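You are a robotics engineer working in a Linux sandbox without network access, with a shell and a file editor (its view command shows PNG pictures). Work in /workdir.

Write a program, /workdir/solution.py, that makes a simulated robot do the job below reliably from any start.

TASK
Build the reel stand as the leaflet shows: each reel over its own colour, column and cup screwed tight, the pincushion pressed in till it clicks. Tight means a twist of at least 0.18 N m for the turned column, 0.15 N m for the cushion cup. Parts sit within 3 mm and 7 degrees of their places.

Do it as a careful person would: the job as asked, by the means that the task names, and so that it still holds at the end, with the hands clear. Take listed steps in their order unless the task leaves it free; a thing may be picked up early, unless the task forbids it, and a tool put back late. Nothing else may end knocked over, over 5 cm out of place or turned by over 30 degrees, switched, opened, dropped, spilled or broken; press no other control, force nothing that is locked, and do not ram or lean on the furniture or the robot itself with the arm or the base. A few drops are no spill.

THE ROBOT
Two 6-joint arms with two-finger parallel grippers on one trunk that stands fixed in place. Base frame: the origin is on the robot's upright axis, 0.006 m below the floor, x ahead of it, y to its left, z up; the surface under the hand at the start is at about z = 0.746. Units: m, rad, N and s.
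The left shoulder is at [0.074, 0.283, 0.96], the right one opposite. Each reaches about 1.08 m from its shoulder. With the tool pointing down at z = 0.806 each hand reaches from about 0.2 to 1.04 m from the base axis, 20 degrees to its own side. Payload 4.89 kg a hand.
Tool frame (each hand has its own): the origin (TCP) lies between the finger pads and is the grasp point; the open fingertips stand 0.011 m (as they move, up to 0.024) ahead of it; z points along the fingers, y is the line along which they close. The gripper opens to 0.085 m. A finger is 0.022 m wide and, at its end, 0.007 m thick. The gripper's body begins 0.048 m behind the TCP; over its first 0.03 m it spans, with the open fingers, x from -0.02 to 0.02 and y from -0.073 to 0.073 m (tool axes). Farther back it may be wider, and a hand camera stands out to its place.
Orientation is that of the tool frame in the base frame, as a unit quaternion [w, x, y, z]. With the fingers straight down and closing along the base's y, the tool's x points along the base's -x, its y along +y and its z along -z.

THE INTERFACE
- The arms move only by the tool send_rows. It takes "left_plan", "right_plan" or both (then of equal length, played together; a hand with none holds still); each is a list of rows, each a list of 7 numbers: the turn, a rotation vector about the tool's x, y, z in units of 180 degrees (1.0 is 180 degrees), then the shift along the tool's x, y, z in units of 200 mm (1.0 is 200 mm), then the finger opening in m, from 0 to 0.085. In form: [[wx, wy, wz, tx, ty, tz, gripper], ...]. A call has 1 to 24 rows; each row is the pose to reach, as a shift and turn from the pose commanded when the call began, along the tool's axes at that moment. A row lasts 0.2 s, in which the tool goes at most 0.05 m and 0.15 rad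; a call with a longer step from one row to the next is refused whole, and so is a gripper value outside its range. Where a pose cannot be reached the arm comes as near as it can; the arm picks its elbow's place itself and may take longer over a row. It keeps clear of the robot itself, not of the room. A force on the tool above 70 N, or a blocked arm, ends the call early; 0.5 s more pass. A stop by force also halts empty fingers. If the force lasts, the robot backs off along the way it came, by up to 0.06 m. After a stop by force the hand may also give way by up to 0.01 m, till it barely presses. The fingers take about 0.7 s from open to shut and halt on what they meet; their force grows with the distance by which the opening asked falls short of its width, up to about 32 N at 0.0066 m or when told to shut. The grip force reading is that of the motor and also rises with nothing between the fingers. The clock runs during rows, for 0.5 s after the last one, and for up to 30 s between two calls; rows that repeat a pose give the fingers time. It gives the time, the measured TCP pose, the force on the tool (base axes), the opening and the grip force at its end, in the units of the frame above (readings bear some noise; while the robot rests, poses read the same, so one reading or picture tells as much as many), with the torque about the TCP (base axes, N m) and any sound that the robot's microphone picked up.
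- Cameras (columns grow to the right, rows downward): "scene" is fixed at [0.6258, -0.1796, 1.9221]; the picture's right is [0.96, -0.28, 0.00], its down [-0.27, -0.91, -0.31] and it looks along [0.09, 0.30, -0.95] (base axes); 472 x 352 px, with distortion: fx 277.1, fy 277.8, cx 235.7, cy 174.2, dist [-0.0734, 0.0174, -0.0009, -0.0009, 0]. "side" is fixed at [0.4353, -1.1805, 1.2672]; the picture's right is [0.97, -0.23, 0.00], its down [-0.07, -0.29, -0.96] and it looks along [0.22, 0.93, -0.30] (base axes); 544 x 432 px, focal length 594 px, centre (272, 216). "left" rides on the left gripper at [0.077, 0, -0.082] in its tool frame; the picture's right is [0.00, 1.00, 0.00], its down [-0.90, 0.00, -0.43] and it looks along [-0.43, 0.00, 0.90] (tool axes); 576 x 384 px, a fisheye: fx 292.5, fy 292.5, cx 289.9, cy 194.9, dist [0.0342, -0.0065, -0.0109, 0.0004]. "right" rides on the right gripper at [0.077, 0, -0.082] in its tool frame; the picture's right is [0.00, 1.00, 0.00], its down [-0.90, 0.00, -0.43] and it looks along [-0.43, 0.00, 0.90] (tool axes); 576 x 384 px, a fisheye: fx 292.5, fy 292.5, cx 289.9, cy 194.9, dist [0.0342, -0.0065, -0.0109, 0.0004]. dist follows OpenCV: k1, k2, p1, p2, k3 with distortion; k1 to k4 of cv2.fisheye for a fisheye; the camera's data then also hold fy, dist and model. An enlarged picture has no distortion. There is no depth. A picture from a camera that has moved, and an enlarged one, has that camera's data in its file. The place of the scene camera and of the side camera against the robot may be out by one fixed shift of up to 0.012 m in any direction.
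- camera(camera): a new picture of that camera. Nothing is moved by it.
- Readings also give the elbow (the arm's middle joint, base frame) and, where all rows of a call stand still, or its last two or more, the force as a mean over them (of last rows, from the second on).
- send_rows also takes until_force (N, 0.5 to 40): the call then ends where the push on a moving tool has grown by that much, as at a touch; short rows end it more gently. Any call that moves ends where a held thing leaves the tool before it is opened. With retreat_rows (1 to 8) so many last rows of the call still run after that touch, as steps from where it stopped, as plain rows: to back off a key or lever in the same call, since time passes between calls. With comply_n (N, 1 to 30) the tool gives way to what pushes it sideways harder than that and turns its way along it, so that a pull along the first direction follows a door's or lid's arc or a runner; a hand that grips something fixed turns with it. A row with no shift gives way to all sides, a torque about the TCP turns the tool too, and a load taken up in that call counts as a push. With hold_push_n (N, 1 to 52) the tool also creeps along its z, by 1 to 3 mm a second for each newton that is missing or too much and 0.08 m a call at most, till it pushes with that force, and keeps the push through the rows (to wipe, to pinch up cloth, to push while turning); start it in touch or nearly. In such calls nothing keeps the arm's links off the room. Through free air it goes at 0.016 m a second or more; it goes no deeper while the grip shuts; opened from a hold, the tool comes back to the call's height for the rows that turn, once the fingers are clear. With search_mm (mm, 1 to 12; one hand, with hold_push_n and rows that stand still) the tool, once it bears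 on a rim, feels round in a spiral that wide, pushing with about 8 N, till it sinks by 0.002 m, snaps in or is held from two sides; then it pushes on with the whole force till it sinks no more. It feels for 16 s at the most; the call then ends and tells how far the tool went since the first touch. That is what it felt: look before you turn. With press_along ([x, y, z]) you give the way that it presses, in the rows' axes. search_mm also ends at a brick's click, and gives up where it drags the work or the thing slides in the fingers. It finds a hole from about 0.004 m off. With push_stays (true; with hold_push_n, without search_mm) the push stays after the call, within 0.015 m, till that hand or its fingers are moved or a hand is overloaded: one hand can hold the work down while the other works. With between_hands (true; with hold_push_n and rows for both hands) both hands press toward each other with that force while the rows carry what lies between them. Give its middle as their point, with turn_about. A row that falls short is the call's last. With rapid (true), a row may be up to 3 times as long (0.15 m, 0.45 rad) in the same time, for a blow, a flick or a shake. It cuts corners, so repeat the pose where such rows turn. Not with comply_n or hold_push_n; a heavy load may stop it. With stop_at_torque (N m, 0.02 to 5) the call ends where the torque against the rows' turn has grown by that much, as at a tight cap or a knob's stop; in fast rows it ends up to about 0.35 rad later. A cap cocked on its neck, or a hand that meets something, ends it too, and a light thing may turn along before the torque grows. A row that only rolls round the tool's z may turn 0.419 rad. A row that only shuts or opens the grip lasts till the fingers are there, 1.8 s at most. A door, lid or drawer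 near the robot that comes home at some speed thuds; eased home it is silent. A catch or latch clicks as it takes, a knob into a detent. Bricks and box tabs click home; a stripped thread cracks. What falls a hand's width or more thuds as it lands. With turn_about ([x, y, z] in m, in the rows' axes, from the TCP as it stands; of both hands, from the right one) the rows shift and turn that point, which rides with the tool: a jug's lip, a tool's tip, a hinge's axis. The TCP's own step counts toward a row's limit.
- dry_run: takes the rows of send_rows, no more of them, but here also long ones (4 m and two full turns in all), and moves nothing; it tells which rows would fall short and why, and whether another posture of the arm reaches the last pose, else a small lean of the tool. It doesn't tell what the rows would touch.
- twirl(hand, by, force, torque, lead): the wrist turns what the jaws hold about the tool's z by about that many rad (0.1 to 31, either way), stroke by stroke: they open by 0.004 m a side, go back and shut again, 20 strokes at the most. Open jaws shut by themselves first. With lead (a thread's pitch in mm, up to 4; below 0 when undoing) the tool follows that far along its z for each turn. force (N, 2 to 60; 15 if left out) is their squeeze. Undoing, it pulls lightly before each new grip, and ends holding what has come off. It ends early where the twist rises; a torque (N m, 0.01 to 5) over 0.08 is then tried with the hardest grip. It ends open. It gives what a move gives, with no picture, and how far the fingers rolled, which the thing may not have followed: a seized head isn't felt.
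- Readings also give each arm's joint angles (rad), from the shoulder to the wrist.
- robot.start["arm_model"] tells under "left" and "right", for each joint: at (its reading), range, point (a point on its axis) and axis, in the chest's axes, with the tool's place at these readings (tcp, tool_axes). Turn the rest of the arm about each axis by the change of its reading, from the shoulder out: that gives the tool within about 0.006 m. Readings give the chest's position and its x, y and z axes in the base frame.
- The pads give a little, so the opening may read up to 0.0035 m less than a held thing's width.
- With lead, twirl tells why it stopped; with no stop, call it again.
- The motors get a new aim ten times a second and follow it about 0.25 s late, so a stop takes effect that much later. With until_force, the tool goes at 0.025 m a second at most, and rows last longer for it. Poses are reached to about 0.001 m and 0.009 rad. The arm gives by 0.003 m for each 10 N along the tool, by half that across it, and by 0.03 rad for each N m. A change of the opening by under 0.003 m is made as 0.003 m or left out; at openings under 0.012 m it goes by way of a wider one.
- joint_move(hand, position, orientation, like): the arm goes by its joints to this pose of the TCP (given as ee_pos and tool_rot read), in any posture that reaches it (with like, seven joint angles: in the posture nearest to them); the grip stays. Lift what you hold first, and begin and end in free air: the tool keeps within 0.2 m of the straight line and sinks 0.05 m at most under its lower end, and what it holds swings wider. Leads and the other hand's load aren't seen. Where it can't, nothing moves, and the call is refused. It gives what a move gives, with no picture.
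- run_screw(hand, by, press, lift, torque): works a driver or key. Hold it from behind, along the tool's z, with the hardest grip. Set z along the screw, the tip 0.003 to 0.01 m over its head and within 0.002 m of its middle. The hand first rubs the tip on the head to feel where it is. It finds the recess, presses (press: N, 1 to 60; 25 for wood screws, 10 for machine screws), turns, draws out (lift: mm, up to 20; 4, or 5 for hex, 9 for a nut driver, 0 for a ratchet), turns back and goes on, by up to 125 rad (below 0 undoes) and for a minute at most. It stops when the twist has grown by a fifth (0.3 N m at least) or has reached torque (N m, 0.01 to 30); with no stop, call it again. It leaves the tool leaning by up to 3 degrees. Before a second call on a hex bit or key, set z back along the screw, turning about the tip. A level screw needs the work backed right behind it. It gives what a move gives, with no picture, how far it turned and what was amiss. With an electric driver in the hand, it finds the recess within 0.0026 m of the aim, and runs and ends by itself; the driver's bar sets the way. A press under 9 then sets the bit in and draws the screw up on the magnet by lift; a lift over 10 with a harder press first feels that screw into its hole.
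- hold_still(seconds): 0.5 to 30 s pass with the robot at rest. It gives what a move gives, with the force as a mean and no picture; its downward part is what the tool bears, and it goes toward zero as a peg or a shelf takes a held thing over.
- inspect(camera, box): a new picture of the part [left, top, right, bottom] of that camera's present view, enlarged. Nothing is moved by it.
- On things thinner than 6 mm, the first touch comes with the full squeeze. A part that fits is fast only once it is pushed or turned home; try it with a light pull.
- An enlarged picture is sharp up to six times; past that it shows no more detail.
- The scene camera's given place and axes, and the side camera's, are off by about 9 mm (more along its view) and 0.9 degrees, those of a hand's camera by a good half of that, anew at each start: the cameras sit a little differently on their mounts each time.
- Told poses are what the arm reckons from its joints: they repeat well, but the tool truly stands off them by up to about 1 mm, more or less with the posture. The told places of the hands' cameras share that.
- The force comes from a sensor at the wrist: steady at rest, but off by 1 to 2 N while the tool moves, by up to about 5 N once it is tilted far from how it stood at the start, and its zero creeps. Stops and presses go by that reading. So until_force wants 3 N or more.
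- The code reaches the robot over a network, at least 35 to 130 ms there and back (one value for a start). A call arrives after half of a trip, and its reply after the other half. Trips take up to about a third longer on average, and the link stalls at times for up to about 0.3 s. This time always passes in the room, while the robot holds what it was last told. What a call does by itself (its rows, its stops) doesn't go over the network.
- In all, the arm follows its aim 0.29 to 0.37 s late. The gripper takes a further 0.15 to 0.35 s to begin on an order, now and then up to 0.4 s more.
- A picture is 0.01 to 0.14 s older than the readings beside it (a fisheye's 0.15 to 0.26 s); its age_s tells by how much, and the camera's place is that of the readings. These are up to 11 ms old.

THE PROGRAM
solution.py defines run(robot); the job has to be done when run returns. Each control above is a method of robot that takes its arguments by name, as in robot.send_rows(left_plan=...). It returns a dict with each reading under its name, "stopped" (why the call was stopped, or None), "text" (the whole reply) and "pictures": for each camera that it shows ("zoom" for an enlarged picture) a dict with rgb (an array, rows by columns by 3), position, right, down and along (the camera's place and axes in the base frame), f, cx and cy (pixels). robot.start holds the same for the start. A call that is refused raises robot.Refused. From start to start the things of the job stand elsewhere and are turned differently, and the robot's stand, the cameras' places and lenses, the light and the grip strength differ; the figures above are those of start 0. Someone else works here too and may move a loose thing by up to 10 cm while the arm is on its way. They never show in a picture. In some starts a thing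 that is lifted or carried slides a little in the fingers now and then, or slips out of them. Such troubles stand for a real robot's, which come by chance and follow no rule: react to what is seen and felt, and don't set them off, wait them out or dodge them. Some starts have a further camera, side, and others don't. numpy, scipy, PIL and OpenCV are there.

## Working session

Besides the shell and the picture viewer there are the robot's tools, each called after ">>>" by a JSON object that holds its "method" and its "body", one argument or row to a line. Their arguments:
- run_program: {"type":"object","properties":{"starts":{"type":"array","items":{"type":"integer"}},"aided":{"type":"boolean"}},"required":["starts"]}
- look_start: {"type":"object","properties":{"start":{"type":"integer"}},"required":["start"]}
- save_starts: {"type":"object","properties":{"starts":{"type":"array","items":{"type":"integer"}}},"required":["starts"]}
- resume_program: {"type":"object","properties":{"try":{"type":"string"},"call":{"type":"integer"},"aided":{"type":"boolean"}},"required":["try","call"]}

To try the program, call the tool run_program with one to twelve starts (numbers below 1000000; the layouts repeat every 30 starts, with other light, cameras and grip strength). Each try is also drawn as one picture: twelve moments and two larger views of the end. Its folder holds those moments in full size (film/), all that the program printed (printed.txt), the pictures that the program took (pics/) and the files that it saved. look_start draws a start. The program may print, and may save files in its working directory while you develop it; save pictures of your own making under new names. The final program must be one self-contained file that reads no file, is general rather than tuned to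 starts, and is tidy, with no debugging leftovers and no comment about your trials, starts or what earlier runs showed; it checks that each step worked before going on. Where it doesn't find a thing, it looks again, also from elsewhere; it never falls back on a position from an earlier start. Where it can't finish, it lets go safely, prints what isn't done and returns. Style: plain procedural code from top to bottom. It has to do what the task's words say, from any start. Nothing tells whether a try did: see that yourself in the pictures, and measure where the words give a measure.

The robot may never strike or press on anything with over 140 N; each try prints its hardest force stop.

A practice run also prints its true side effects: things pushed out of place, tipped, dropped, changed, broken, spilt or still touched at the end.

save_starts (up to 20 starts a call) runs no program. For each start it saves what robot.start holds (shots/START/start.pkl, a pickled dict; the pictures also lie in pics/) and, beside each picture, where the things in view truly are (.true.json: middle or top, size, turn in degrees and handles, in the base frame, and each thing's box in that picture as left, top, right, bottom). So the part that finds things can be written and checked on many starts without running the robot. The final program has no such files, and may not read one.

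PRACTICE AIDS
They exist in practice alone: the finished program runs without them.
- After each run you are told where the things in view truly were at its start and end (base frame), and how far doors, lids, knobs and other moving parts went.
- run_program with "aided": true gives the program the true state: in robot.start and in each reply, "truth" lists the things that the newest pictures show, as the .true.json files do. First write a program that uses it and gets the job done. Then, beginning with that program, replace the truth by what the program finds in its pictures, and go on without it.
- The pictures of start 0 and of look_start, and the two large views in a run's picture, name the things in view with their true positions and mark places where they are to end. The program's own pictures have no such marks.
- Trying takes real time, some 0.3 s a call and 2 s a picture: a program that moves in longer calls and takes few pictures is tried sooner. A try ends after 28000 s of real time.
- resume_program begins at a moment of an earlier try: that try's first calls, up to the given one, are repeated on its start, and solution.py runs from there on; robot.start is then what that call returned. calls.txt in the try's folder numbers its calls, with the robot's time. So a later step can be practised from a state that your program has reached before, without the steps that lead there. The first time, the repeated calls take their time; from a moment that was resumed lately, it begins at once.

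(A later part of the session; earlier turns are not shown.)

```bash
cd /workdir && cat dev/p2_pictures.py dev/p3_fit.py dev/p4_search.py
```

```text
# ---------------------------------------------------------------- pictures

def make_view(picture, hand=None):
    axes = np.c_[picture["right"], picture["down"], picture["along"]]
    view = dict(picture, hand=hand, blurred={},
                told=frame(Rotation.from_matrix(axes).as_matrix(), np.array(picture["position"])))
    if hand:
        view.update(tool=tool_pose(hand), opening=float(read(hand, "opening")))
    return view


def camera_pose(view):
    return view["told"] @ state["camera_error"].get(view["hand"], np.eye(4))


def eye_of(view):
    return camera_pose(view)[:3, 3]


def project(view, points):
    local = to_local(camera_pose(view), points)
    flat = local[..., :2] / np.maximum(local[..., 2:], 0.001)
    if view.get("dist") is not None:
        k, r = view["dist"], np.linalg.norm(flat, axis=-1, keepdims=True) + 1e-9
        if view["model"] == "fisheye":
            flat = flat * np.arctan(r) / r * np.polyval([*k[::-1], 1], np.arctan(r) ** 2)
        else:
            flat = flat * np.polyval([k[4], k[1], k[0], 1], np.minimum(r, 1.3) ** 2)
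    return flat * [view["f"], view.get("fy", view["f"])] + [view["cx"], view["cy"]]


def sample(view, points, blur=1.0):
    """The picture's colours at a 2-D array of points; NaN outside the picture."""
    if blur not in view["blurred"]:
        view["blurred"][blur] = cv2.GaussianBlur(view["rgb"].astype("f4"), (0, 0), blur)
    pixels = np.clip(project(view, points), -9, 9999).astype("f4")
    return cv2.remap(view["blurred"][blur], pixels, None, cv2.INTER_LINEAR, borderValue=(np.nan,) * 3)


def in_sight(view, points, screens):
    """Which points lie in the picture and behind neither the fingers nor the screening parts."""
    pixels, eye = project(view, points), eye_of(view)
    shown = ((pixels > 4) & (pixels < np.array(view["rgb"].shape[1::-1]) - 5)).all(1)
    half, tip = view["opening"] / 2 - 0.0005, fingertip(view["opening"]) + 0.001
    local, local_eye = to_local(view["tool"], points), to_local(view["tool"], eye)
    for box in (((-0.012, half, tip - 0.04), (0.012, half + 0.016, tip)),
                ((-0.02, half - 0.001, -0.06), (0.02, half + 0.035, tip - 0.037)),
                ((-0.02, 0, -0.08), (0.02, 0.07, -0.044))):
        for mirror in ((1, 1, 1), (1, -1, 1)):
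            shown &= ~box_hides(box, local * mirror, local_eye * mirror)
    for name, pose in screens.items():
        offset = np.cross(middle(name, pose) - points, unit(eye - points))
        near = shown & (dot(offset, offset) < shape_of(name)["size"] ** 2)
        if near.any():
            shown[near] = ~part_hides(name, pose, points[near], eye)
    return shown


def enlarge(hand, target, radius):
    """An enlarged picture of the ball round the target, from where the hand is now."""
    lens = dict(state["lens"][hand])
    lens["told"] = tool_pose(hand) @ np.linalg.inv(lens["tool"]) @ lens["told"]
    facing = tip_over(UP, unit(target - eye_of(lens)))
    pixels = project(lens, target + radius * directions(90, 12) @ facing.T)
    size = np.array(lens["rgb"].shape[1::-1])
    low = np.clip(pixels.min(0), 0, size - 40)
    box = np.r_[low, np.clip(pixels.max(0), low + 40, size)].astype(int).tolist()
    return make_view(state["robot"].inspect(camera=hand, box=box)["pictures"]["zoom"], hand)


def effort(hand, poses):
    """Roughly the seconds that the hand needs to get to each pose."""
    now = tool_pose(hand)
    roll = arm_layout(hand, np.concatenate([now[None], poses]))[1]
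    swing = np.radians(angle_between(poses[:, :3, 2], now[:3, 2]))
    return (np.linalg.norm(poses[:, :3, 3] - now[:3, 3], axis=1) / 0.3
            + np.hypot(swing, roll[1:] - roll[0]) / 0.7 + 4 * (hand != state["working"]))


def look(target, radius, distance, hands=tuple(SIDE), slant=25, earlier=(), ignore=(), roll=0):
    """Takes a hand camera to a free place that sees the target at about this slant from the
    vertical, from another direction than the earlier views, and gives an enlarged picture."""
    toward_eye = np.vstack([directions(tilt, count) for tilt, count in
                            ((0, 1), (12, 6), (24, 12), (36, 12), (48, 12), (60, 12))])
    sight_lines = target + toward_eye[:, None] * np.linspace(0.03, distance, 12)[:, None]
    hidden = sphere_clearance(np.dstack([sight_lines, np.zeros(sight_lines.shape[:2])]), ignore) < 0.012
    price = abs(angle_between(toward_eye, UP) - slant) / 6 + 12 * hidden
    for view in earlier:
        price += np.maximum(42 - angle_between(toward_eye, unit(eye_of(view) - target)), 0) / 2
    rotations = tip_over(UP, -toward_eye)[:, None] @ spins(12) @ tip_over(CLEAR_VIEW, UP)
    choices = []
    for hand in hands:
        lens = state["lens"][hand]
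        origins = target + distance * toward_eye[:, None] - rotations @ to_local(lens["tool"], eye_of(lens))
        poses = frame(rotations, origins).reshape(-1, 4, 4)
        _, rolls, _, room = arm_layout(hand, poses)
        cost = (np.repeat(price, 12) + effort(hand, poses) + (4 if roll else 0.6) * abs(rolls - roll)
                + 1000 * (room < 0.01))
        best = np.argsort(cost)[:150]
        free = clearance(hand, poses[best], state["opening"][hand])
        choices += [(cost[i], hand, poses[i]) for i in best[free > 0.02]]
    for _, hand, pose in sorted(choices, key=lambda choice: choice[0])[:8]:
        if travel(hand, pose):
            return enlarge(hand, target, radius)
    return None


def find_board(views, height, cell):
    """The pose of the bright board in a plan view laid together from the views, and a score to 1."""
    half = int(1.1 / cell)
    steps = np.arange(-half, half + 1) * cell
    grid = np.dstack([*np.meshgrid(steps + 0.7, steps), np.full((len(steps),) * 2, height)])
    plan = np.fmax.reduce([np.log(sample(view, grid, 0.5)[..., 1:].mean(2) + 10) for view in views])
    wide, long = (round(size / cell) for size in BOARD[1][:2])
    best = (-1, None)
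    for angle in np.arange(-60, 60.1, 1.0):
        warp = cv2.getRotationMatrix2D((half, half), angle, 1)
        turned = cv2.warpAffine(plan, warp, plan.shape, borderValue=np.nan)
        score = 0
        for axis, size, window, weight in ((1, wide, (1, 2 * long), 0.32), (0, long, (2 * wide, 1), 0.18)):
            step = np.nan_to_num(np.tanh(6 * (np.roll(turned, -2, axis) - np.roll(turned, 2, axis))))
            step = cv2.blur(step, window)
            score = score + weight * (np.roll(step, size, axis) - np.roll(step, -size, axis))
        _, peak, _, place = cv2.minMaxLoc(cv2.blur(score, (3, 3)))
        if peak > best[0]:
            x, y = (cv2.invertAffineTransform(warp) @ [*place, 1] - half) * cell
            best = (peak, frame(turn(np.radians(angle) * UP), np.array([x + 0.7, y, height])))
    return best


def survey_places():
    places = [(x * (-1) ** row, y, 0) for row, y in enumerate(np.linspace(0.43, -0.43, 5))
              for x in (-0.11, 0.11)]
    return to_base(state["board"], np.array(places) - [0.01, 0, 0])


# ---------------------------------------------------------------- fitting a part to pictures

def edge_offsets(view, points, tangents, spread):
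    """For each edge point: the direction across the edge, how far that way the picture has an
    edge, and how clear and near that edge is, from 0 to 1."""
    sight = points - eye_of(view)
    across = unit(np.cross(sight, tangents))
    along = unit(np.cross(across, sight))
    pixel = np.median(np.linalg.norm(sight, axis=1)) / view["f"]
    spread = max(spread, 1.2 * pixel)
    blur = float(np.clip(round(spread / pixel / 4), 1, 4))
    step = 0.6 * blur * pixel
    reach = int(2.5 * spread / step) + 3
    steps = np.arange(-reach, reach + 1) * step
    lines = points[:, None] + steps[:, None] * across[:, None]
    colours = np.mean([sample(view, lines + k * step * along[:, None], blur) for k in (-3, 0, 3)], axis=0)
    contrast = np.linalg.norm(colours[:, 2:] - colours[:, :-2], axis=2)
    before, here, after = contrast[:, :-2], contrast[:, 1:-1], contrast[:, 2:]
    peak = (here > before) & (here > after)
    offsets = steps[2:-2] + np.where(peak, step / 2 * (before - after) / (before - 2 * here + after - 1e-6), 0)
    faint = 4 + 0.03 * colours[:, 2:-2].mean(2)
    weights = np.where(peak, here ** 2 / (here ** 2 + faint ** 2), 0) * np.exp(-0.5 * (offsets / spread) ** 2)
    return across, dot(weights ** 2, offsets) / (dot(weights, weights) + 1e-9), weights.max(1)


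def others_than(*names):
    return {name: pose for name, pose in state["things"].items() if name not in names}


def fit(name, pose, views, leeway, reach=0, spread=3 * MM, axes=np.eye(3), calibrate=False):
    """Turns and shifts a pose till the part's edges lie on the pictured ones. The part as a whole
    is at first sought within the reach, then its edges within the spread. The leeway is the expected
    error about and along the axes. Gives the pose and the share of the edges found in each view."""
    hand, centre, screens = views[0]["hand"], middle(name, pose), others_than(name)
    mount = state["camera_error"][hand]
    mount_leeway = np.repeat([0.01, 0.005], 3) * (1 if calibrate else 1e-4)
    stiffness = np.r_[leeway, mount_leeway, np.full(3 * len(views), 0.3 * MM)] ** -2.0
    change = np.zeros(len(stiffness))
    for i, view in enumerate(views if reach else ()):
        sight, offset = match(name, view, centre, reach, pose[None, :3, 2])[1][0], eye_of(view) - centre
        change[12 + 3 * i:15 + 3 * i] = offset - sight * dot(offset, sight)
    for spread in np.r_[np.geomspace(spread, 0.3 * MM, int(4 + spread / MM)), 0.3 * MM]:
        fitted = pose_about(name, turn(axes @ change[:3]) @ pose[:3, :3], centre + axes @ change[3:6])
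        if calibrate:
            state["camera_error"][hand] = mount @ frame(turn(change[6:9]), change[9:12])
        system, pull, found = np.diag(stiffness), -stiffness * change, np.zeros(len(views))
        for i, view in enumerate(views):
            own, camera = slice(12 + 3 * i, 15 + 3 * i), camera_pose(view)
            points, tangents = part_edges(name, shifted(fitted, change[own]), camera[:3, 3])
            shown = in_sight(view, points, screens)
            if shown.sum() < 10:
                continue
            points = points[shown]
            across, offsets, weights = edge_offsets(view, points, tangents[shown], spread)
            slopes = np.zeros((len(points), len(change)))
            slopes[:, :3] = np.cross(points - middle(name, fitted), across) @ axes
            slopes[:, 3:6] = across @ axes
            slopes[:, 6:9] = np.cross(camera[:3, 3] - points, across) @ camera[:3, :3]
            slopes[:, 9:12] = -across @ camera[:3, :3]
            slopes[:, own] = across
            weighted = slopes.T * (weights / (0.5 * MM + spread)) ** 2
            system, pull, found[i] = system + weighted @ slopes, pull + weighted @ offsets, weights.mean()
        change += np.linalg.solve(system, pull)
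    return fitted, found


# ---------------------------------------------------------------- searching pictures for a part

# Hue and its spread in degrees, and the least saturation.
TINTS = {"b": (42, 16, 0.45), "w": (12, 14, 0.4), "v": (300, 30, 0.3), "c": (40, 25, 0.05),
         "blue": (222, 22, 0.3), "green": (138, 35, 0.25), "yellow": (50, 14, 0.35), "red": (358, 12, 0.4)}


def colour_match(material, colours):
    """From 0 to 1, how well each colour of a 2-D array suits the material."""
    hue, saturation, value = cv2.split(cv2.cvtColor(np.nan_to_num(colours), cv2.COLOR_RGB2HSV))
    if material == "i":
        return np.clip((0.5 - saturation) / 0.2, 0, 1) * np.clip((170 - value) / 50, 0, 1) * (value > 0)
    tint, spread, least = TINTS[material]
    suits = np.exp(-(((hue - tint + 180) % 360 - 180) / spread) ** 4) * np.clip(2 * saturation / least - 1, 0, 1)
    return np.maximum(suits, 0.4 * (np.nan_to_num(colours).min(2) > 240))


def facing_skin(name, pose, eye):
    """Surface points that show from the eye, and their materials."""
    shape = shape_of(name)
    points, normals = to_base(pose, shape["skin"][:, :3]), shape["skin"][:, 3:] @ pose[:3, :3].T
    shown = (dot(normals, unit(eye - points)) > 0.3) & ~part_hides(name, pose, points, eye)
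    return points[shown], np.where(shape["materials"] == "t", name.split()[0], shape["materials"])[shown]


@functools.cache
def template(name, angle, distance):
    """The part's edges and skin as complex numbers in mm, seen at this angle to its axis."""
    pose, eye = pose_about(name, turn([0, np.radians(angle), 0]), np.zeros(3)), distance * UP

    def flat(points):
        return (points[:, 0] + 1j * points[:, 1]) / (1 - points[:, 2] / eye[2]) / MM

    points, tangents = part_edges(name, pose, eye)
    skin, materials = facing_skin(name, pose, eye)
    some, few = (np.linspace(0, len(these) - 1, count).astype(int) for these, count in ((points, 90), (skin, 30)))
    return flat(points[some]), (flat(points + MM * tangents) - flat(points))[some], flat(skin[few]), materials[few]


def match(name, view, place, reach, axes):
    """Slides the part's template over the picture round a place, for each direction of its axis.
    Gives the scores and the lines of sight on which the part's middle then lies."""
    eye, shape = eye_of(view), shape_of(name)
    plane, distance = tip_over(UP, unit(eye - place)), np.linalg.norm(eye - place)
    size, reach = int(1.15 * shape["size"] / MM) + 2, int(reach / MM)
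    steps = np.arange(-size - reach, size + reach + 1) * MM
    blur = max(round(0.5 * MM * view["f"] / distance), 0.7)
    patch = sample(view, place + np.dstack(np.meshgrid(steps, steps)) @ plane[:, :2].T, blur)
    down, right = np.nan_to_num(np.gradient(patch, axis=(0, 1)))
    edges = cv2.GaussianBlur(np.dstack([dot(down, down) - dot(right, right), -2 * dot(down, right)]), (0, 0), 0.6)
    strength = np.linalg.norm(edges, axis=2) + 1e-6
    clear = strength / (strength + (3 + 0.03 * np.nan_to_num(patch).mean(2)) ** 2)
    layers = np.array([cv2.dilate(clear * np.maximum(edges @ way[:2].astype("f4") / strength, 0) ** 2, None)
                       for way in directions(90, 12)])
    materials = sorted({name.split()[0] if material == "t" else material for material in shape["materials"]})
    layers = [*np.maximum(layers - 0.5 * np.roll(layers, 6, 0), 0), *(colour_match(m, patch) for m in materials)]
    windows = sliding_window_view((np.array(layers) * 255).astype("u1"), (2 * reach + 1,) * 2, (1, 2))

    def mean_under(layer, points):
        points = np.round(points) + size * (1 + 1j)
        return windows[layer, points.imag.astype(int), points.real.astype(int)].sum(0, "u2") / (255 * len(points))

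    scores, shifts = [], []
    for x, y, z in axes @ plane:
        angle = 5 * round(np.degrees(np.arctan2(np.hypot(x, y), z)) / 5)
        points, tangents, skin, skin_materials = template(name, angle, max(round(distance, 1), 0.1))
        turned = np.exp(1j * np.arctan2(y, x))
        outline = mean_under(np.round(np.angle(tangents * turned) * 12 / np.pi).astype(int) % 12, points * turned)
        colour = mean_under(np.searchsorted(materials, skin_materials), skin * turned)
        _, score, _, peak = cv2.minMaxLoc(outline * (0.2 + 0.8 * colour))
        scores.append(score)
        shifts.append(peak)
    return np.array(scores), unit(place + (np.array(shifts) - reach) * MM @ plane[:, :2].T - eye)


def likeness(name, pose, views, edges_found):
    """From 0 to 1, how much the pictures look like the part at this pose, by edges and colours."""
    scores, weights = [], []
    for view, found in zip(views, edges_found):
        skin, materials = facing_skin(name, pose, eye_of(view))
        shown, colours = in_sight(view, skin, others_than(name)), sample(view, skin[None])
        suits = sum(colour_match(m, colours)[0] * (materials == m) for m in set(materials))
        scores.append(found * (0.2 + 0.8 * dot(suits, shown) / max(shown.sum(), 1)))
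        weights.append(shown.mean() ** 2)
    return dot(np.array(scores), weights) / max(sum(weights), 0.3)


def resting_axes(name):
    size = shape_of(name)["size"]
    return np.vstack([directions(tilt, 1 + int(1100 * size * np.sin(np.radians(tilt))))
                      for tilt in RESTING_TILTS[kind_of(name)]])


def spot_scores(pose, views):
    """How well each of the tier's four spots (rows) suits each colour (columns)."""
    rings = to_base(pose, SPOTS[:, None] + 14 * MM * directions(90, 12))
    return np.array([sum((colour_match(colour, sample(view, rings)).mean(1) for view in views), np.zeros(4))
                     for colour in COLOURS]).T


def sightings(name, views, places, reach):
    """Resting poses at which the part's template suits one of the pictures, the best first."""
    axes, guesses = resting_axes(name), []
    for place in places:
        for view in showing(views, place)[:2]:
            scores, sights = match(name, view, place, reach, axes)
            best = {np.argmax(scores * (axes[:, 2] == level)) for level in set(axes[:, 2])}
            guesses += [(scores[i], axes[i], eye_of(view), sights[i], place) for i in best]
    for _, axis, eye, sight, centre in sorted(guesses, key=lambda guess: -guess[0]):
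        for _ in range(3):
            pose = pose_about(name, tip_over(UP, axis), eye + sight * (centre[2] - eye[2]) / sight[2])
            centre = middle(name, resting(name, pose))
        line = centre + np.outer(np.linspace(-0.02, 0.02, 21), sight)
        if all(part_distance(*other, line).min() > 2 * MM for other in others_than(name).items()):
            yield pose


def showing(views, point):
    """The views that show the point, those with it near their middle first."""
    return sorted((view for view in views if in_sight(view, point[None], {})[0]),
                  key=lambda view: np.linalg.norm(project(view, point) - np.array(view["rgb"].shape[1::-1]) / 2))


def search(name, views, places, reach):
    """The likeness and the pose of what looks most like the part near these places."""
    found = [(0.0, None)]
    for _, pose in zip(range(12), sightings(name, views, places, reach)):
        seeing = showing(views, middle(name, pose))[:3]
        if name == "tier":
            pose = max(pose @ frame(spins(120)[:30]), key=lambda turned: spot_scores(turned, seeing).max(0).sum())
        for slide in (0, 0.02)[:len(seeing)]:
            fitted, edges_found = fit(name, pose, seeing, LOOSE, slide)
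            found.append((likeness(name, fitted, seeing, edges_found), fitted))
    state['dbg'] = sorted(found, key=lambda one: -one[0])
    return max(found, key=lambda one: one[0])
```

```bash
cd /workdir && for f in dev/lib.py dev/fake.py dev/x_proxy.py dev/x_exp.py dev/x_survey.py dev/embed.py dev/truth.py dev/mont.py show2.py; do echo "#### $f"; cat $f; done; tail -70 solution.py
```

```text
#### dev/lib.py
import sys, glob, pickle, time
for f in sorted(glob.glob('/workdir/dev/p[0-9]_*.py')):
    exec(compile(open(f).read(), f, 'exec'))
np.set_printoptions(suppress=True, linewidth=200, precision=2)
def draw(view, name, pose, img=None, col=(0,255,255), screens={}):
    if img is None: img = view['rgb'].copy()
    P, T = part_edges(name, pose, eye_of(view))
    P = P[in_sight(view, P, screens)]
    for x, y in np.round(project(view, P)).astype(int):
        img[y:y+2, x:x+2] = col
    return img
def sheet(ims, cols, path='/workdir/pics/a.png', size=None):
    if size: ims = [cv2.resize(m, (size, size), interpolation=cv2.INTER_AREA) for m in ims]
    h = max(m.shape[0] for m in ims); w = max(m.shape[1] for m in ims)
    M = np.zeros((h * ((len(ims) + cols - 1) // cols), w * min(cols, len(ims)), 3), 'u1')
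    for i, m in enumerate(ims): M[i // cols * h:i // cols * h + m.shape[0], i % cols * w:i % cols * w + m.shape[1]] = m
    cv2.imwrite(path, M[..., ::-1])
#### dev/fake.py
class Fake:
    class Refused(Exception): pass
    def __init__(s, poses):
        s.poses = dict(poses); s.open = {h: .085 for h in SIDE}; s.t = 0; s.n = 0; s.start = s.reply()
    def reply(s):
        r = dict(stopped=None, text='', clock=s.t)
        for h, p in s.poses.items():
            r[h + '_ee_pos'] = p[:3, 3]; r[h + '_tool_rot'] = np.roll(Rotation.from_matrix(p[:3, :3]).as_quat(), 1); r[h + '_opening'] = s.open[h]
        return r
    def send_rows(s, **a):
        for h in SIDE:
            if h + '_plan' in a:
                row = np.array(a[h + '_plan'][-1]); s.t += .2 * len(a[h + '_plan']) + .5; s.n += 1
                s.poses[h] = s.poses[h] @ frame(turn(row[:3] * np.pi), row[3:6] * .2); s.open[h] = row[6]
        return s.reply()
    def inspect(s, camera, box):
        L = state['lens'][camera]; T = s.poses[camera] @ np.linalg.inv(L['tool']) @ L['told']
        return dict(pictures=dict(zoom=dict(rgb=np.zeros((576, 576, 3), 'u1'), position=T[:3, 3], right=T[:3, 0], down=T[:3, 1], along=T[:3, 2], f=500, cx=288, cy=288)))
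#### dev/x_proxy.py


import pickle, time, traceback
np.set_printoptions(suppress=True, linewidth=200, precision=2)
LOG = open('log.txt', 'w')
TRUTH = {}
KEEP = []
def log(*a):
    print('[%d %.0f]' % (Proxy.n, state['reading']['clock']), *a, file=LOG, flush=True)
class Proxy:
    n = 0
    def __init__(s, robot):
        s.r = robot; s.start = robot.start; s.Refused = robot.Refused; s.note(robot.start)
    def note(s, r):
        for k in set(t['name'] for t in r.get('truth') or []):
            TRUTH[k.split()[-1]] = [t for t in r['truth'] if t['name'] == k]
    def __getattr__(s, tool):
        def call(**a):
            r = getattr(s.r, tool)(**a); Proxy.n += 1; s.note(r)
            opts = {k: v for k, v in a.items() if not k.endswith('_plan')}
            if tool not in ('inspect', 'camera') and (opts or r['stopped'] or 'ound' in r['text']):
                h = a.get('hand') or ('left' if 'left_plan' in a else 'right' if 'right_plan' in a else state['working'])
                extra = ' | '.join(l for l in r['text'].split('\n') if l.strip() and not l.startswith(('left_', 'right_', 'chest', 'clock', 'truth', 'left joints', 'right joints', 'stops so far'))).replace('; the commanded pose now lies on the row\'s line, as far along as the tool got', '').replace('the force on the tool changed by as much as was asked', 'touch')
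                log('   ', tool, opts, 'p', np.array(r[h + '_ee_pos']) * 1e3, 'F', np.array(r[h + '_wrist_force']), 'T', r[h + '_ft_torque'], 'o', r[h + '_opening'], r[h + '_gripper_force'], 'STOP' * bool(r['stopped']), extra[:700])
            return r
        return call
def true_of(name, pose):
    c = middle(name, pose)
    return min(TRUTH.get(kind_of(name), [dict(centre=[0, 0, 0], tilt=-1)]), key=lambda t: np.linalg.norm(c - t['centre']))
def err(name, pose):
    t = true_of(name, pose)
    return 'err %s tilt %.1f/%s' % (((middle(name, pose) - t['centre']) * 1e3).round(1), tilt_of(pose), t.get('tilt'))
def keep(tag, views, **more):
    KEEP.append(dict(tag=tag, n=Proxy.n, views=[dict(v, blurred={}) for v in views], things=dict(state['things']), truth=dict(TRUTH), camera_error=dict(state['camera_error']), board=state.get('board'), **more))
def save_state():
    pickle.dump({k: v for k, v in state.items() if k not in ('robot', 'reading')}, open('state%d.pkl' % Proxy.n, 'wb'))
#### dev/x_exp.py

DOWN = np.diag([-1.0, 1.0, -1.0])
GRIPS = {"foot": (7.6, 55, 15), "washer": (33.8, 4.5, 3), "tier": (30, 22, 6), "column": (26.8, 38, 7), "pin": (5.8, 42, 10), "reel": (29, 20, 7), "dish": (55.8, 8, 5), "cup": (41.8, 30, 7), "pincushion": (45, 22, 6)}
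FLAT = np.array([.003, .003, .1, .01, .01, .01]); FREE = np.array([.1, .1, .1, .01, .01, .01])
def grip_pose(name, pitch):
    width, height, bite = np.array(GRIPS[kind_of(name)]) * MM
    rotation = turn([0, np.radians(pitch), 0]) @ DOWN
    return frame(rotation, height * UP + rotation[:, 2] * (bite - fingertip(width)))
def best_tool(hand, name, pose, grip, extra=.02):
    tools = pose @ frame(spins(24)) @ grip
    w = GRIPS[kind_of(name)][0] * MM
    free = np.minimum(clearance(hand, tools, min(w + extra, .085), [name]), clearance(hand, tools, w, [name]))
    cost = effort(hand, tools) * .3 + abs(arm_layout(hand, tools)[1]) * .5 - np.minimum(free, .01) * 1000
    i = cost.argmin()
    return cost[i], free[i], tools[i]
def locate(name, hand, spread=3, leeway=FLAT):
    pose = state['things'][name]; vs = []
    for slant in (35, 20):
        vs.append(look(middle(name, pose), shape_of(name)['size'] + .02, .15 + shape_of(name)['size'], (hand,), slant, vs, [name]))
    pose, q = fit(name, pose, vs, spread * MM, leeway)
    state['things'][name] = pose
    log('locate', name, q, err(name, pose)); keep('locate', vs, name=name, pose=pose)
    return vs
def calibrate(hand):
    pose = state['things']['foot']; vs = []
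    for slant, roll in ((40, -1.5), (25, -.01), (40, 1.5), (35, .01)):
        vs.append(look(middle('foot', pose), .085, .22, (hand,), slant, vs, ['foot'], roll))
    pose, q = fit('foot', pose, vs, 8 * MM, FLAT, calibrate=True)
    state['things']['foot'] = pose
    log('calib', hand, q, err('foot', pose), state['camera_error'][hand][:3, 3] * 1e3); keep('calib', vs, name='foot', pose=pose)
def pick(hand, name, tool):
    w = GRIPS[kind_of(name)][0] * MM
    set_fingers(hand, min(w + .02, .085))
    assert travel(hand, shifted(tool, -.05 * tool[:3, 2]))
    go_straight(hand, tool, .01, until_force=8)
    set_fingers(hand, 0); command('hold_still', seconds=.5)
    state['held'][hand] = (name, np.linalg.inv(tool_pose(hand)) @ state['things'].pop(name))
    go_straight(hand, shifted(tool_pose(hand), .04 * UP), .015)
    check_hold(hand)
def check_hold(hand):
    command('hold_still', seconds=.5)
    name, hold = state['held'][hand]; tool = tool_pose(hand); pose = tool @ hold
    v = enlarge(hand, middle(name, pose), shape_of(name)['size'] + .012)
    pose, q = fit(name, pose, [v], 2 * MM, [.01, .1, .01, .002, .001, .002], tool[:3, :3])
    new = np.linalg.inv(tool) @ pose
    log('hold', name, q, err(name, pose), 'moved', (middle(name, new) - middle(name, hold)) * 1e3, 'mid', middle(name, new) * 1e3, 'axis', np.degrees(new[:2, 2])); keep('hold', [v], name=name, pose=pose)
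    state['held'][hand] = (name, new)
def bring(hand, goal, above, extra=.012):
    name, hold = state['held'][hand]
    c, free, tool = best_tool(hand, name, goal, np.linalg.inv(hold), extra); log('place free', free)
    assert travel(hand, shifted(tool, (above + .006) * UP))
    check_hold(hand); hold = state['held'][hand][1]
    now = tool_pose(hand) @ hold
    goal = frame(tip_over(now[:3, 2], goal[:3, 2]) @ now[:3, :3], goal[:3, 3])
    tool = goal @ np.linalg.inv(hold)
    go_straight(hand, shifted(tool, (above + .003) * UP))
    go_straight(hand, shifted(tool, -.003 * UP), .003, until_force=8)
    log('lowered to', (tool_pose(hand) - tool)[:3, 3] * 1e3)
def release(hand, extra=.012):
    name, hold = state['held'].pop(hand)
    state['things'][name] = tool_pose(hand) @ hold
    set_fingers(hand, GRIPS[kind_of(name)][0] * MM + extra); command('hold_still', seconds=.5)
    t = tool_pose(hand); go_straight(hand, shifted(t, -.06 * t[:3, 2]))
def from_truth(name, k=0):
    t = TRUTH[kind_of(name)][k]
    return pose_about(name, turn(np.radians(t['yaw']) * UP), np.array(t['centre']))
def begin(robot, saved=None):
    robot = Proxy(robot)
    state.update(robot=robot, reading=robot.start, things={}, held={}, camera_error={h: np.eye(4) for h in SIDE}, working=None, opening={h: .085 for h in SIDE})
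    if saved: state.update(pickle.loads(saved))
    else: state['lens'] = {h: make_view(robot.start['pictures'][h], h) for h in SIDE}
    return robot
def run(robot):
    try: experiment(robot)
    except Exception: print(traceback.format_exc()[-700:])
    pickle.dump(KEEP, open('keep.pkl', 'wb'))
#### dev/x_survey.py
import pickle
def run(robot):
    state.update(robot=robot, reading=robot.start, things={}, held={}, camera_error={}, working=None, opening={h: .085 for h in SIDE})
    state['lens'] = {h: make_view(robot.start['pictures'][h], h) for h in SIDE}
    truth = list(robot.start['truth'])
    for h in SIDE:
        state['working'] = None
        travel(h, park_pose(h))
    state['working'] = None
    r = robot.camera(camera='scene'); truth += r.get('truth', [])
    scene = make_view(r['pictures']['scene'])
    sc, state['board'] = find_board([scene], ROUGH_BOARD_HEIGHT, .005)
    views = []
    for p in survey_places():
        v = look(p, .17, .42, slant=24)
        views.append(v)
    print(round(sc, 2), state['board'][:3, 3].round(3), ''.join(v['hand'][0] if v else '-' for v in views))
    for v in views + [scene]:
        if v: v['blurred'] = {}
    pickle.dump(dict(views=views, scene=scene, board=state['board'], truth=truth, lens=state['lens']), open('survey.pkl', 'wb'))
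#### dev/embed.py
import sys, pickle, zlib, base64, numpy as np
s = pickle.load(open(sys.argv[1], 'rb'))
for h in s['lens']: s['lens'][h].update(rgb=np.zeros_like(s['lens'][h]['rgb']), blurred={})
print('import zlib, base64\nSAVED = zlib.decompress(base64.b64decode(%r))' % base64.b64encode(zlib.compress(pickle.dumps(s))))
#### dev/truth.py
import json,glob,pickle,numpy as np
def things(i):
    th=[]
    for f in glob.glob(f'/workdir/shots/{i}/pics/*.true.json'):
        for o in json.load(open(f))['things']:
            if not any(o['name']==p['name'] and o['centre']==p['centre'] for p in th): th.append(o)
    return th
def start(i): return pickle.load(open(f'/workdir/shots/{i}/start.pkl','rb'))
#### dev/mont.py
import sys
from PIL import Image, ImageDraw
# usage: mont.py out cols scale files...
out,cols,sc=sys.argv[1],int(sys.argv[2]),float(sys.argv[3])
fs=sys.argv[4:]
ims=[Image.open(f).convert('RGB') for f in fs]
ims=[m.resize((int(m.width*sc),int(m.height*sc)),Image.LANCZOS) for m in ims]
w=max(m.width for m in ims);h=max(m.height for m in ims)
M=Image.new('RGB',(w*min(cols,len(ims)),h*((len(ims)+cols-1)//cols)))
d=ImageDraw.Draw(M)
for i,m in enumerate(ims):
    M.paste(m,(i%cols*w,i//cols*h)); d.text((i%cols*w+3,i//cols*h+3),fs[i].split('/')[-1][:-4],fill=(0,255,255))
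M.save(out)
#### show2.py
import pickle,json,glob,numpy as np
names=['iron foot','brass washer','reel tier','button dish','turned column','cushion cup','velvet pincushion','cotton reel','reel pin','grey work board']
T={}
for i in range(34):
    th=[]
    for f in glob.glob(f'shots/{i}/pics/*.true.json'):
        for o in json.load(open(f))['things']:
            if not any(o['name']==p['name'] and o['centre']==p['centre'] for p in th): th.append(o)
    T[i]=th
for i,th in T.items():
    pins=[o for o in th if o['name']=='reel pin']
    b=[o for o in th if o['name']=='grey work board']
    if b: b=b[0]
    elif len(pins)==4:
        a=np.radians(pins[0]['yaw']+90);c,s=np.cos(a),np.sin(a)
        m=np.mean([p['centre'] for p in pins],0)
        b=dict(yaw=pins[0]['yaw'],centre=list(np.round(m-np.array([c*.07+s*.18,s*.07-c*.18,0]),3).tolist()),foot_top_z=[round(pins[0]['foot_top_z'][0]-.0115,3)])
    else: b=dict(yaw=-90,centre=[0.8,0,0],foot_top_z=[0])
    a=np.radians(b['yaw']+90);c,s=np.cos(a),np.sin(a)
    st=pickle.load(open(f'shots/{i}/start.pkl','rb'))
    line=f"{i:2d} n{len(th)} p{len(pins)} {'S' if 'side' in st['pictures'] else '-'} B{b['centre'][:2]} {b['yaw']+90:.0f} z{b['foot_top_z'][0]} |"
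    for n in names[:8]:
        for o in th:
            if o['name']==n:
                d=np.array(o['centre'])-b['centre']
                line+=f" {n.split()[-1][:4]}({(c*d[0]+s*d[1])*100:.0f},{(-s*d[0]+c*d[1])*100:.0f}"+(f" T{o['tilt']}" if o['tilt'] else '')+")"
    print(line)
print(set((o['name'],tuple(o['size'])) for t in T.values() for o in t))
        s.r = robot; s.start = robot.start; s.Refused = robot.Refused; s.note(robot.start)
    def note(s, r):
        for k in set(t['name'] for t in r.get('truth') or []):
            TRUTH[k.split()[-1]] = [t for t in r['truth'] if t['name'] == k]
    def __getattr__(s, tool):
        def call(**a):
            r = getattr(s.r, tool)(**a); Proxy.n += 1; s.note(r)
            opts = {k: v for k, v in a.items() if not k.endswith('_plan')}
            if tool not in ('inspect', 'camera') and (opts or r['stopped'] or 'ound' in r['text']):
                h = a.get('hand') or ('left' if 'left_plan' in a else 'right' if 'right_plan' in a else state['working'])
                extra = ' | '.join(l for l in r['text'].split('\n') if l.strip() and not l.startswith(('left_', 'right_', 'chest', 'clock', 'truth', 'left joints', 'right joints', 'stops so far'))).replace('; the commanded pose now lies on the row\'s line, as far along as the tool got', '').replace('the force on the tool changed by as much as was asked', 'touch')
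                log('   ', tool, opts, 'p', np.array(r[h + '_ee_pos']) * 1e3, 'F', np.array(r[h + '_wrist_force']), 'T', r[h + '_ft_torque'], 'o', r[h + '_opening'], r[h + '_gripper_force'], 'STOP' * bool(r['stopped']), extra[:700])
            return r
        return call
def true_of(name, pose):
    c = middle(name, pose)
    return min(TRUTH.get(kind_of(name), [dict(centre=[0, 0, 0], tilt=-1)]), key=lambda t: np.linalg.norm(c - t['centre']))
def err(name, pose):
    t = true_of(name, pose)
    return 'err %s tilt %.1f/%s' % (((middle(name, pose) - t['centre']) * 1e3).round(1), tilt_of(pose), t.get('tilt'))
def keep(tag, views, **more):
    KEEP.append(dict(tag=tag, n=Proxy.n, views=[dict(v, blurred={}) for v in views], things=dict(state['things']), truth=dict(TRUTH), camera_error=dict(state['camera_error']), board=state.get('board'), **more))
def save_state():
    pickle.dump({k: v for k, v in state.items() if k not in ('robot', 'reading')}, open('state%d.pkl' % Proxy.n, 'wb'))
def run(robot):
    robot = Proxy(robot)
    state.update(robot=robot, reading=robot.start, things={}, held={}, camera_error={h: np.eye(4) for h in SIDE}, working=None, opening={h: .085 for h in SIDE})
    state['lens'] = {h: make_view(robot.start['pictures'][h], h) for h in SIDE}
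    ALL = []
    note = robot.note
    def note2(r):
        note(r)
        if r.get('truth'):
            D['last'] = r['truth']
            for t in r['truth']:
                if not any(t['name'] == o['name'] and np.linalg.norm(np.subtract(t['centre'], o['centre'])) < .01 for o in ALL): ALL.append(t)
    robot.note = note2
    D = dict(truth=ALL, lens=state['lens'], calib={}, close=[]); note2(robot.start)
    def lk(*a, **k):
        v = look(*a, **k)
        if v: v['truth'] = D['last']
        return v
    for h in SIDE:
        state['working'] = None
        travel(h, park_pose(h))
    state['working'] = None
    D['scene'] = make_view(robot.camera(camera='scene')['pictures']['scene'])
    sc, state['board'] = find_board([D['scene']], ROUGH_BOARD_HEIGHT, .005); D['board'] = state['board']
    D['views'] = [v for v in (lk(p, .17, .42, slant=24) for p in survey_places()) if v]
    parts = [t for t in ALL if t['name'].split()[-1] in SHAPES]
    for i, t in enumerate(parts):
        n = t['name'].split()[-1]; n = n if n == 'foot' else '%d %s' % (i, n)
        state['things'][n] = pose_about(n, np.eye(3), np.array(t['centre']))
    c = middle('foot', state['things']['foot']) + np.random.randn(3) * .005
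    for h in sorted(SIDE, key=lambda h: h != state['working']):
        vs = []
        for slant, roll in ((40, -1.5), (15, -.7), (45, .01), (40, 1.5), (30, .7)):
            v = lk(c, .09, .22, (h,), slant, vs, ['foot'], roll)
            if v: vs.append(v)
        D['calib'][h] = vs
    for n, p in sorted(state['things'].items(), key=lambda o: o[1][1, 3] * -SIDE[state['working']]):
        if n == 'foot': continue
        vs = []; c = middle(n, p) + np.random.randn(3) * .002
        for slant in (38, 22):
            v = lk(c, shape_of(n)['size'] + .03, .16 + shape_of(n)['size'], ('left' if c[1] > 0 else 'right',), slant, vs, [n])
            if v: vs.append(v)
        D['close'].append((n, c, vs))
    D['scene']['blurred'] = {}
    print(round(sc, 2), ''.join(v['hand'][0] for v in D['views']), [len(v) for v in D['calib'].values()], ''.join(str(len(c[2])) for c in D['close']))
    pickle.dump(D, open('data.pkl', 'wb'))
```

```bash
cd /workdir && python3 show2.py; ls /tmp/*.py 2>/dev/null | head -80
```

```text
 0 n16 p4 S B[0.825, 0.082] 8 z0.746 | foot(4,-2) wash(-9,22) tier(4,31) dish(-17,38) colu(10,9 T91) cup(-8,39) pinc(-17,13 T69) reel(-3,-28) reel(-11,-36) reel(6,-39) reel(-8,-17)
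 1 n16 p4 S B[0.772, 0.006] -1 z0.743 | foot(-2,-2) wash(2,16) tier(-5,45 T6) dish(-18,25) colu(11,-9 T91) cup(-15,33) pinc(-17,-7 T69) reel(11,-25) reel(-1,-25) reel(-14,-23) reel(-12,-45 T90)
 2 n16 p4 S B[0.751, 0.064] 3 z0.748 | foot(-13,2) wash(1,16) tier(-2,45 T6) dish(-13,31) colu(-15,21 T102) cup(-17,43) pinc(-7,-49 T180) reel(-0,-28) reel(17,-21 T83) reel(-3,-23) reel(9,-11)
 3 n16 p4 S B[0.765, -0.191] -9 z0.748 | foot(-14,5 T10) wash(-13,18) tier(6,39) dish(10,24) colu(13,5 T90) cup(-18,29) pinc(-9,-12) reel(5,-38) reel(13,-6) reel(-4,-41) reel(-1,-19)
 4 n16 p4 S B[0.796, 0.256] 12 z0.746 | foot(-7,4) wash(-8,19) tier(5,27) dish(-14,41) colu(10,7 T91) cup(-17,24) pinc(2,-36) reel(-11,-34) reel(-5,-12) reel(7,-11) reel(3,-45 T90)
 5 n16 p4 S B[0.807, -0.032] -8 z0.743 | foot(-10,-7) wash(0,18) tier(4,31) dish(-12,41) colu(15,-13 T91) cup(-18,32) pinc(3,-28) reel(-1,-36) reel(-12,-33) reel(-16,-39 T90) reel(17,-22 T81)
 6 n15 p4 S B[0.731, 0.404] 34 z0.746 | foot(-7,-4) wash(-5,20) tier(8,38) dish(-17,32) colu(11,12 T91) cup(-10,42) pinc(-17,-23 T69) reel(-7,-41) reel(-6,-36) reel(-11,-16) reel(1,-36)
 7 n16 p4 S B[0.745, -0.136] -15 z0.736 | foot(-10,-4) wash(6,11) tier(-1,33) dish(-18,41) colu(11,4 T91) cup(-17,28) pinc(-6,12) reel(-11,-27) reel(-0,-33) reel(-2,-21) reel(-1,-41)
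 8 n16 p4 S B[0.51, -0.001] -3 z0.745 | foot(-11,-1) wash(-15,21) tier(7,39) dish(-12,30) colu(-4,16 T91) cup(-11,44) pinc(4,-44) reel(-3,-41) reel(-13,-23) reel(-10,-30) reel(6,-31)
 9 n16 p4 S B[0.753, 0.265] 13 z0.749 | foot(3,2) wash(-1,15) tier(4,31) dish(-18,40) colu(15,-11 T82) cup(2,43) pinc(-17,-32 T69) reel(15,-26 T90) reel(8,-25) reel(-0,-38) reel(-6,-37)
10 n16 p4 S B[0.768, 0.051] -12 z0.736 | foot(-2,3) wash(-7,-11) tier(4,31) dish(-9,29) colu(2,15 T91) cup(-10,44) pinc(6,-27) reel(-1,-34) reel(-15,-33) reel(3,-41) reel(-7,-36)
11 n16 p4 S B[0.774, 0.137] 8 z0.747 | foot(-13,-0) wash(-2,14) tier(7,34) dish(-9,24) colu(12,11 T90) cup(-14,45) pinc(-8,-25) reel(-1,-27) reel(-11,-44) reel(5,-11) reel(-7,-17)
12 n15 p4 S B[0.803, -0.153] -5 z0.745 | foot(8,10) wash(-6,20) tier(4,36) dish(-17,27) colu(-3,-12 T91) cup(-9,39) pinc(-12,-27) reel(-8,-33) reel(2,-34) reel(-15,-9) reel(-1,-23)
13 n15 p4 S B[0.755, 0.023] -11 z0.742 | foot(-7,4) wash(-15,-12 T22) tier(4,39) dish(-15,32 T14) colu(-3,15 T91) cup(-9,44) pinc(-17,-31 T69) reel(-10,-17) reel(-9,-25) reel(-6,-41) reel(2,-11)
14 n15 p4 S B[0.806, 0.052] 4 z0.748 | foot(3,10) wash(8,20) tier(6,41) dish(-9,45) colu(-3,19 T91) cup(-17,37) pinc(-21,-6 T180) reel(3,-24) reel(-10,-42) reel(-17,5 T90) reel(9,-25)
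15 n16 p4 S B[0.782, -0.075] -2 z0.743 | foot(4,-3) wash(-14,20 T34) tier(5,37) dish(-9,39) colu(12,15 T90) cup(-18,36) pinc(-21,-39 T180) reel(-1,-18) reel(7,-33) reel(-15,-22) reel(-15,-11)
16 n16 p4 S B[0.582, -0.114] 11 z0.737 | foot(-14,5 T10) wash(-4,19) tier(5,35) dish(-12,45) colu(12,5 T90) cup(-18,31) pinc(6,-37) reel(-2,-12) reel(-4,-28) reel(12,-26) reel(-12,-39)
17 n16 p4 S B[0.752, 0.176] 14 z0.745 | foot(-9,5) wash(10,4) tier(4,41) dish(-18,42) colu(-3,17 T91) cup(-4,24) pinc(5,-27) reel(-4,-12) reel(-13,-36) reel(-4,-37) reel(-9,-28)
18 n16 p4 S B[0.792, 0.077] -4 z0.734 | foot(-4,4) wash(13,8) tier(4,37) dish(-7,23) colu(-1,15 T91) cup(-17,28) pinc(-21,-9 T180) reel(-7,-13) reel(-1,-18) reel(-16,-38 T90) reel(-11,-29)
19 n15 p4 S B[0.711, -0.28] -14 z0.749 | foot(-9,10) wash(4,18) tier(-15,43 T6) dish(4,27) colu(7,12 T91) cup(-0,45 T70) pinc(-13,-18) reel(6,-37) reel(-0,-36) reel(-2,-41) reel(-3,-18)
20 n16 p4 S B[0.811, -0.117] -5 z0.732 | foot(4,7) wash(-3,19) tier(6,35) dish(-11,32) colu(6,20 T91) cup(-9,44) pinc(-8,-44) reel(-12,-17) reel(-3,-35) reel(-7,-16) reel(-12,-28)
21 n16 p4 S B[0.682, -0.053] 11 z0.749 | foot(0,3) wash(-12,15) tier(1,43 T7) dish(-9,27) colu(9,13 T91) cup(-15,40) pinc(-21,3 T180) reel(-13,-12) reel(-12,-34) reel(-3,-12) reel(-3,-39)
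22 n16 p4 S B[0.742, -0.055] -5 z0.736 | foot(-8,-1) wash(-5,13) tier(6,40) dish(3,24) colu(7,-11 T91) cup(-10,32) pinc(-13,-25) reel(-16,-34 T90) reel(0,-19) reel(-7,-18) reel(-4,-42)
23 n15 p4 S B[0.715, 0.397] 32 z0.747 | foot(-9,-2) wash(11,3) tier(4,38) dish(-13,28) colu(12,10 T91) cup(11,25) pinc(-11,-35) reel(-15,-12 T21) reel(-10,-17) reel(-1,-36) reel(-5,-41)
24 n16 p4 S B[0.762, 0.155] 11 z0.748 | foot(-12,5) wash(-2,22) tier(5,42) dish(-10,29) colu(5,13 T91) cup(-10,38) pinc(-1,-16) reel(-7,-13) reel(-16,-24 T90) reel(6,-40) reel(-0,-32)
25 n15 p4 S B[0.773, -0.006] -11 z0.737 | foot(-9,7) wash(-13,18) tier(6,40) dish(-8,46) colu(10,16 T91) cup(13,25) pinc(-2,-14) reel(1,-28) reel(10,-26) reel(5,-44 T20) reel(0,-36)
26 n16 p4 S B[0.747, -0.099] -13 z0.741 | foot(-4,-3) wash(-14,15 T34) tier(5,33) dish(-10,25) colu(8,21 T91) cup(-14,45 T70) pinc(-13,-30) reel(-8,-40) reel(-0,-16) reel(-1,-28) reel(7,-45 T90)
27 n16 p4 S B[0.762, -0.22] -10 z0.741 | foot(-12,1) wash(-7,-11) tier(4,31) dish(1,45) colu(-7,22 T91) cup(-13,45 T69) pinc(-10,-39) reel(10,-25) reel(4,-11) reel(-2,-31) reel(-3,-22)
28 n15 p4 S B[0.817, 0.002] 3 z0.732 | foot(-9,0) wash(-1,18) tier(2,43 T7) dish(-8,23) colu(8,-12 T91) cup(-15,28) pinc(-15,-30 T18) reel(-2,-45 T90) reel(9,-27) reel(-3,-23) reel(-15,-40)
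29 n16 p4 S B[0.634, 0.073] -15 z0.747 | foot(-15,1 T10) wash(5,19) tier(7,36) dish(-10,29) colu(15,17 T100) cup(-6,44) pinc(-2,-40) reel(-0,-31) reel(-12,-44 T23) reel(7,-45 T90) reel(17,-25 T90)
30 n16 p4 S B[0.825, 0.082] 8 z0.74 | foot(4,-2) wash(-9,22) tier(4,31) dish(-17,38) colu(10,9 T91) cup(-8,39) pinc(-17,13 T69) reel(-3,-28) reel(-11,-36) reel(6,-39) reel(-8,-17)
31 n16 p4 S B[0.772, 0.007] -1 z0.73 | foot(-2,-2) wash(2,16) tier(-5,45 T6) dish(-18,25) colu(11,-9 T91) cup(-15,33) pinc(-17,-7 T69) reel(11,-25) reel(-1,-25) reel(-14,-23) reel(-12,-45 T90)
32 n16 p4 S B[0.751, 0.064] 3 z0.736 | foot(-13,2) wash(1,16) tier(-2,45 T6) dish(-13,31) colu(-15,21 T102) cup(-17,43) pinc(-7,-49 T180) reel(-0,-28) reel(17,-21 T83) reel(-3,-23) reel(9,-11)
33 n16 p4 S B[0.765, -0.191] -9 z0.731 | foot(-14,5 T10) wash(-13,18) tier(6,39) dish(10,24) colu(13,5 T90) cup(-18,29) pinc(-9,-12) reel(5,-38) reel(13,-6) reel(-4,-41) reel(-1,-19)
/tmp/e1.py
/tmp/e2.py
/tmp/e3.py
/tmp/o.py
/tmp/o2.py
/tmp/saved.py
/tmp/t1.py
/tmp/t2.py
/tmp/t3.py
/tmp/t4.py
/tmp/t5.py
/tmp/t6.py
/tmp/t7.pyTraceback (most recent call last):
  File "/workdir/show2.py", line 28, in <module>
    print(set((o['name'],tuple(o['size'])) for t in T.values() for o in t))
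          ~~~^^^^^^^^^^^^^^^^^^^^^^^^^^^^^^^^^^^^^^^^^^^^^^^^^^^^^^^^^^^^^
  File "/workdir/show2.py", line 28, in <genexpr>
    print(set((o['name'],tuple(o['size'])) for t in T.values() for o in t))
                               ~^^^^^^^^
KeyError: 'size'
```

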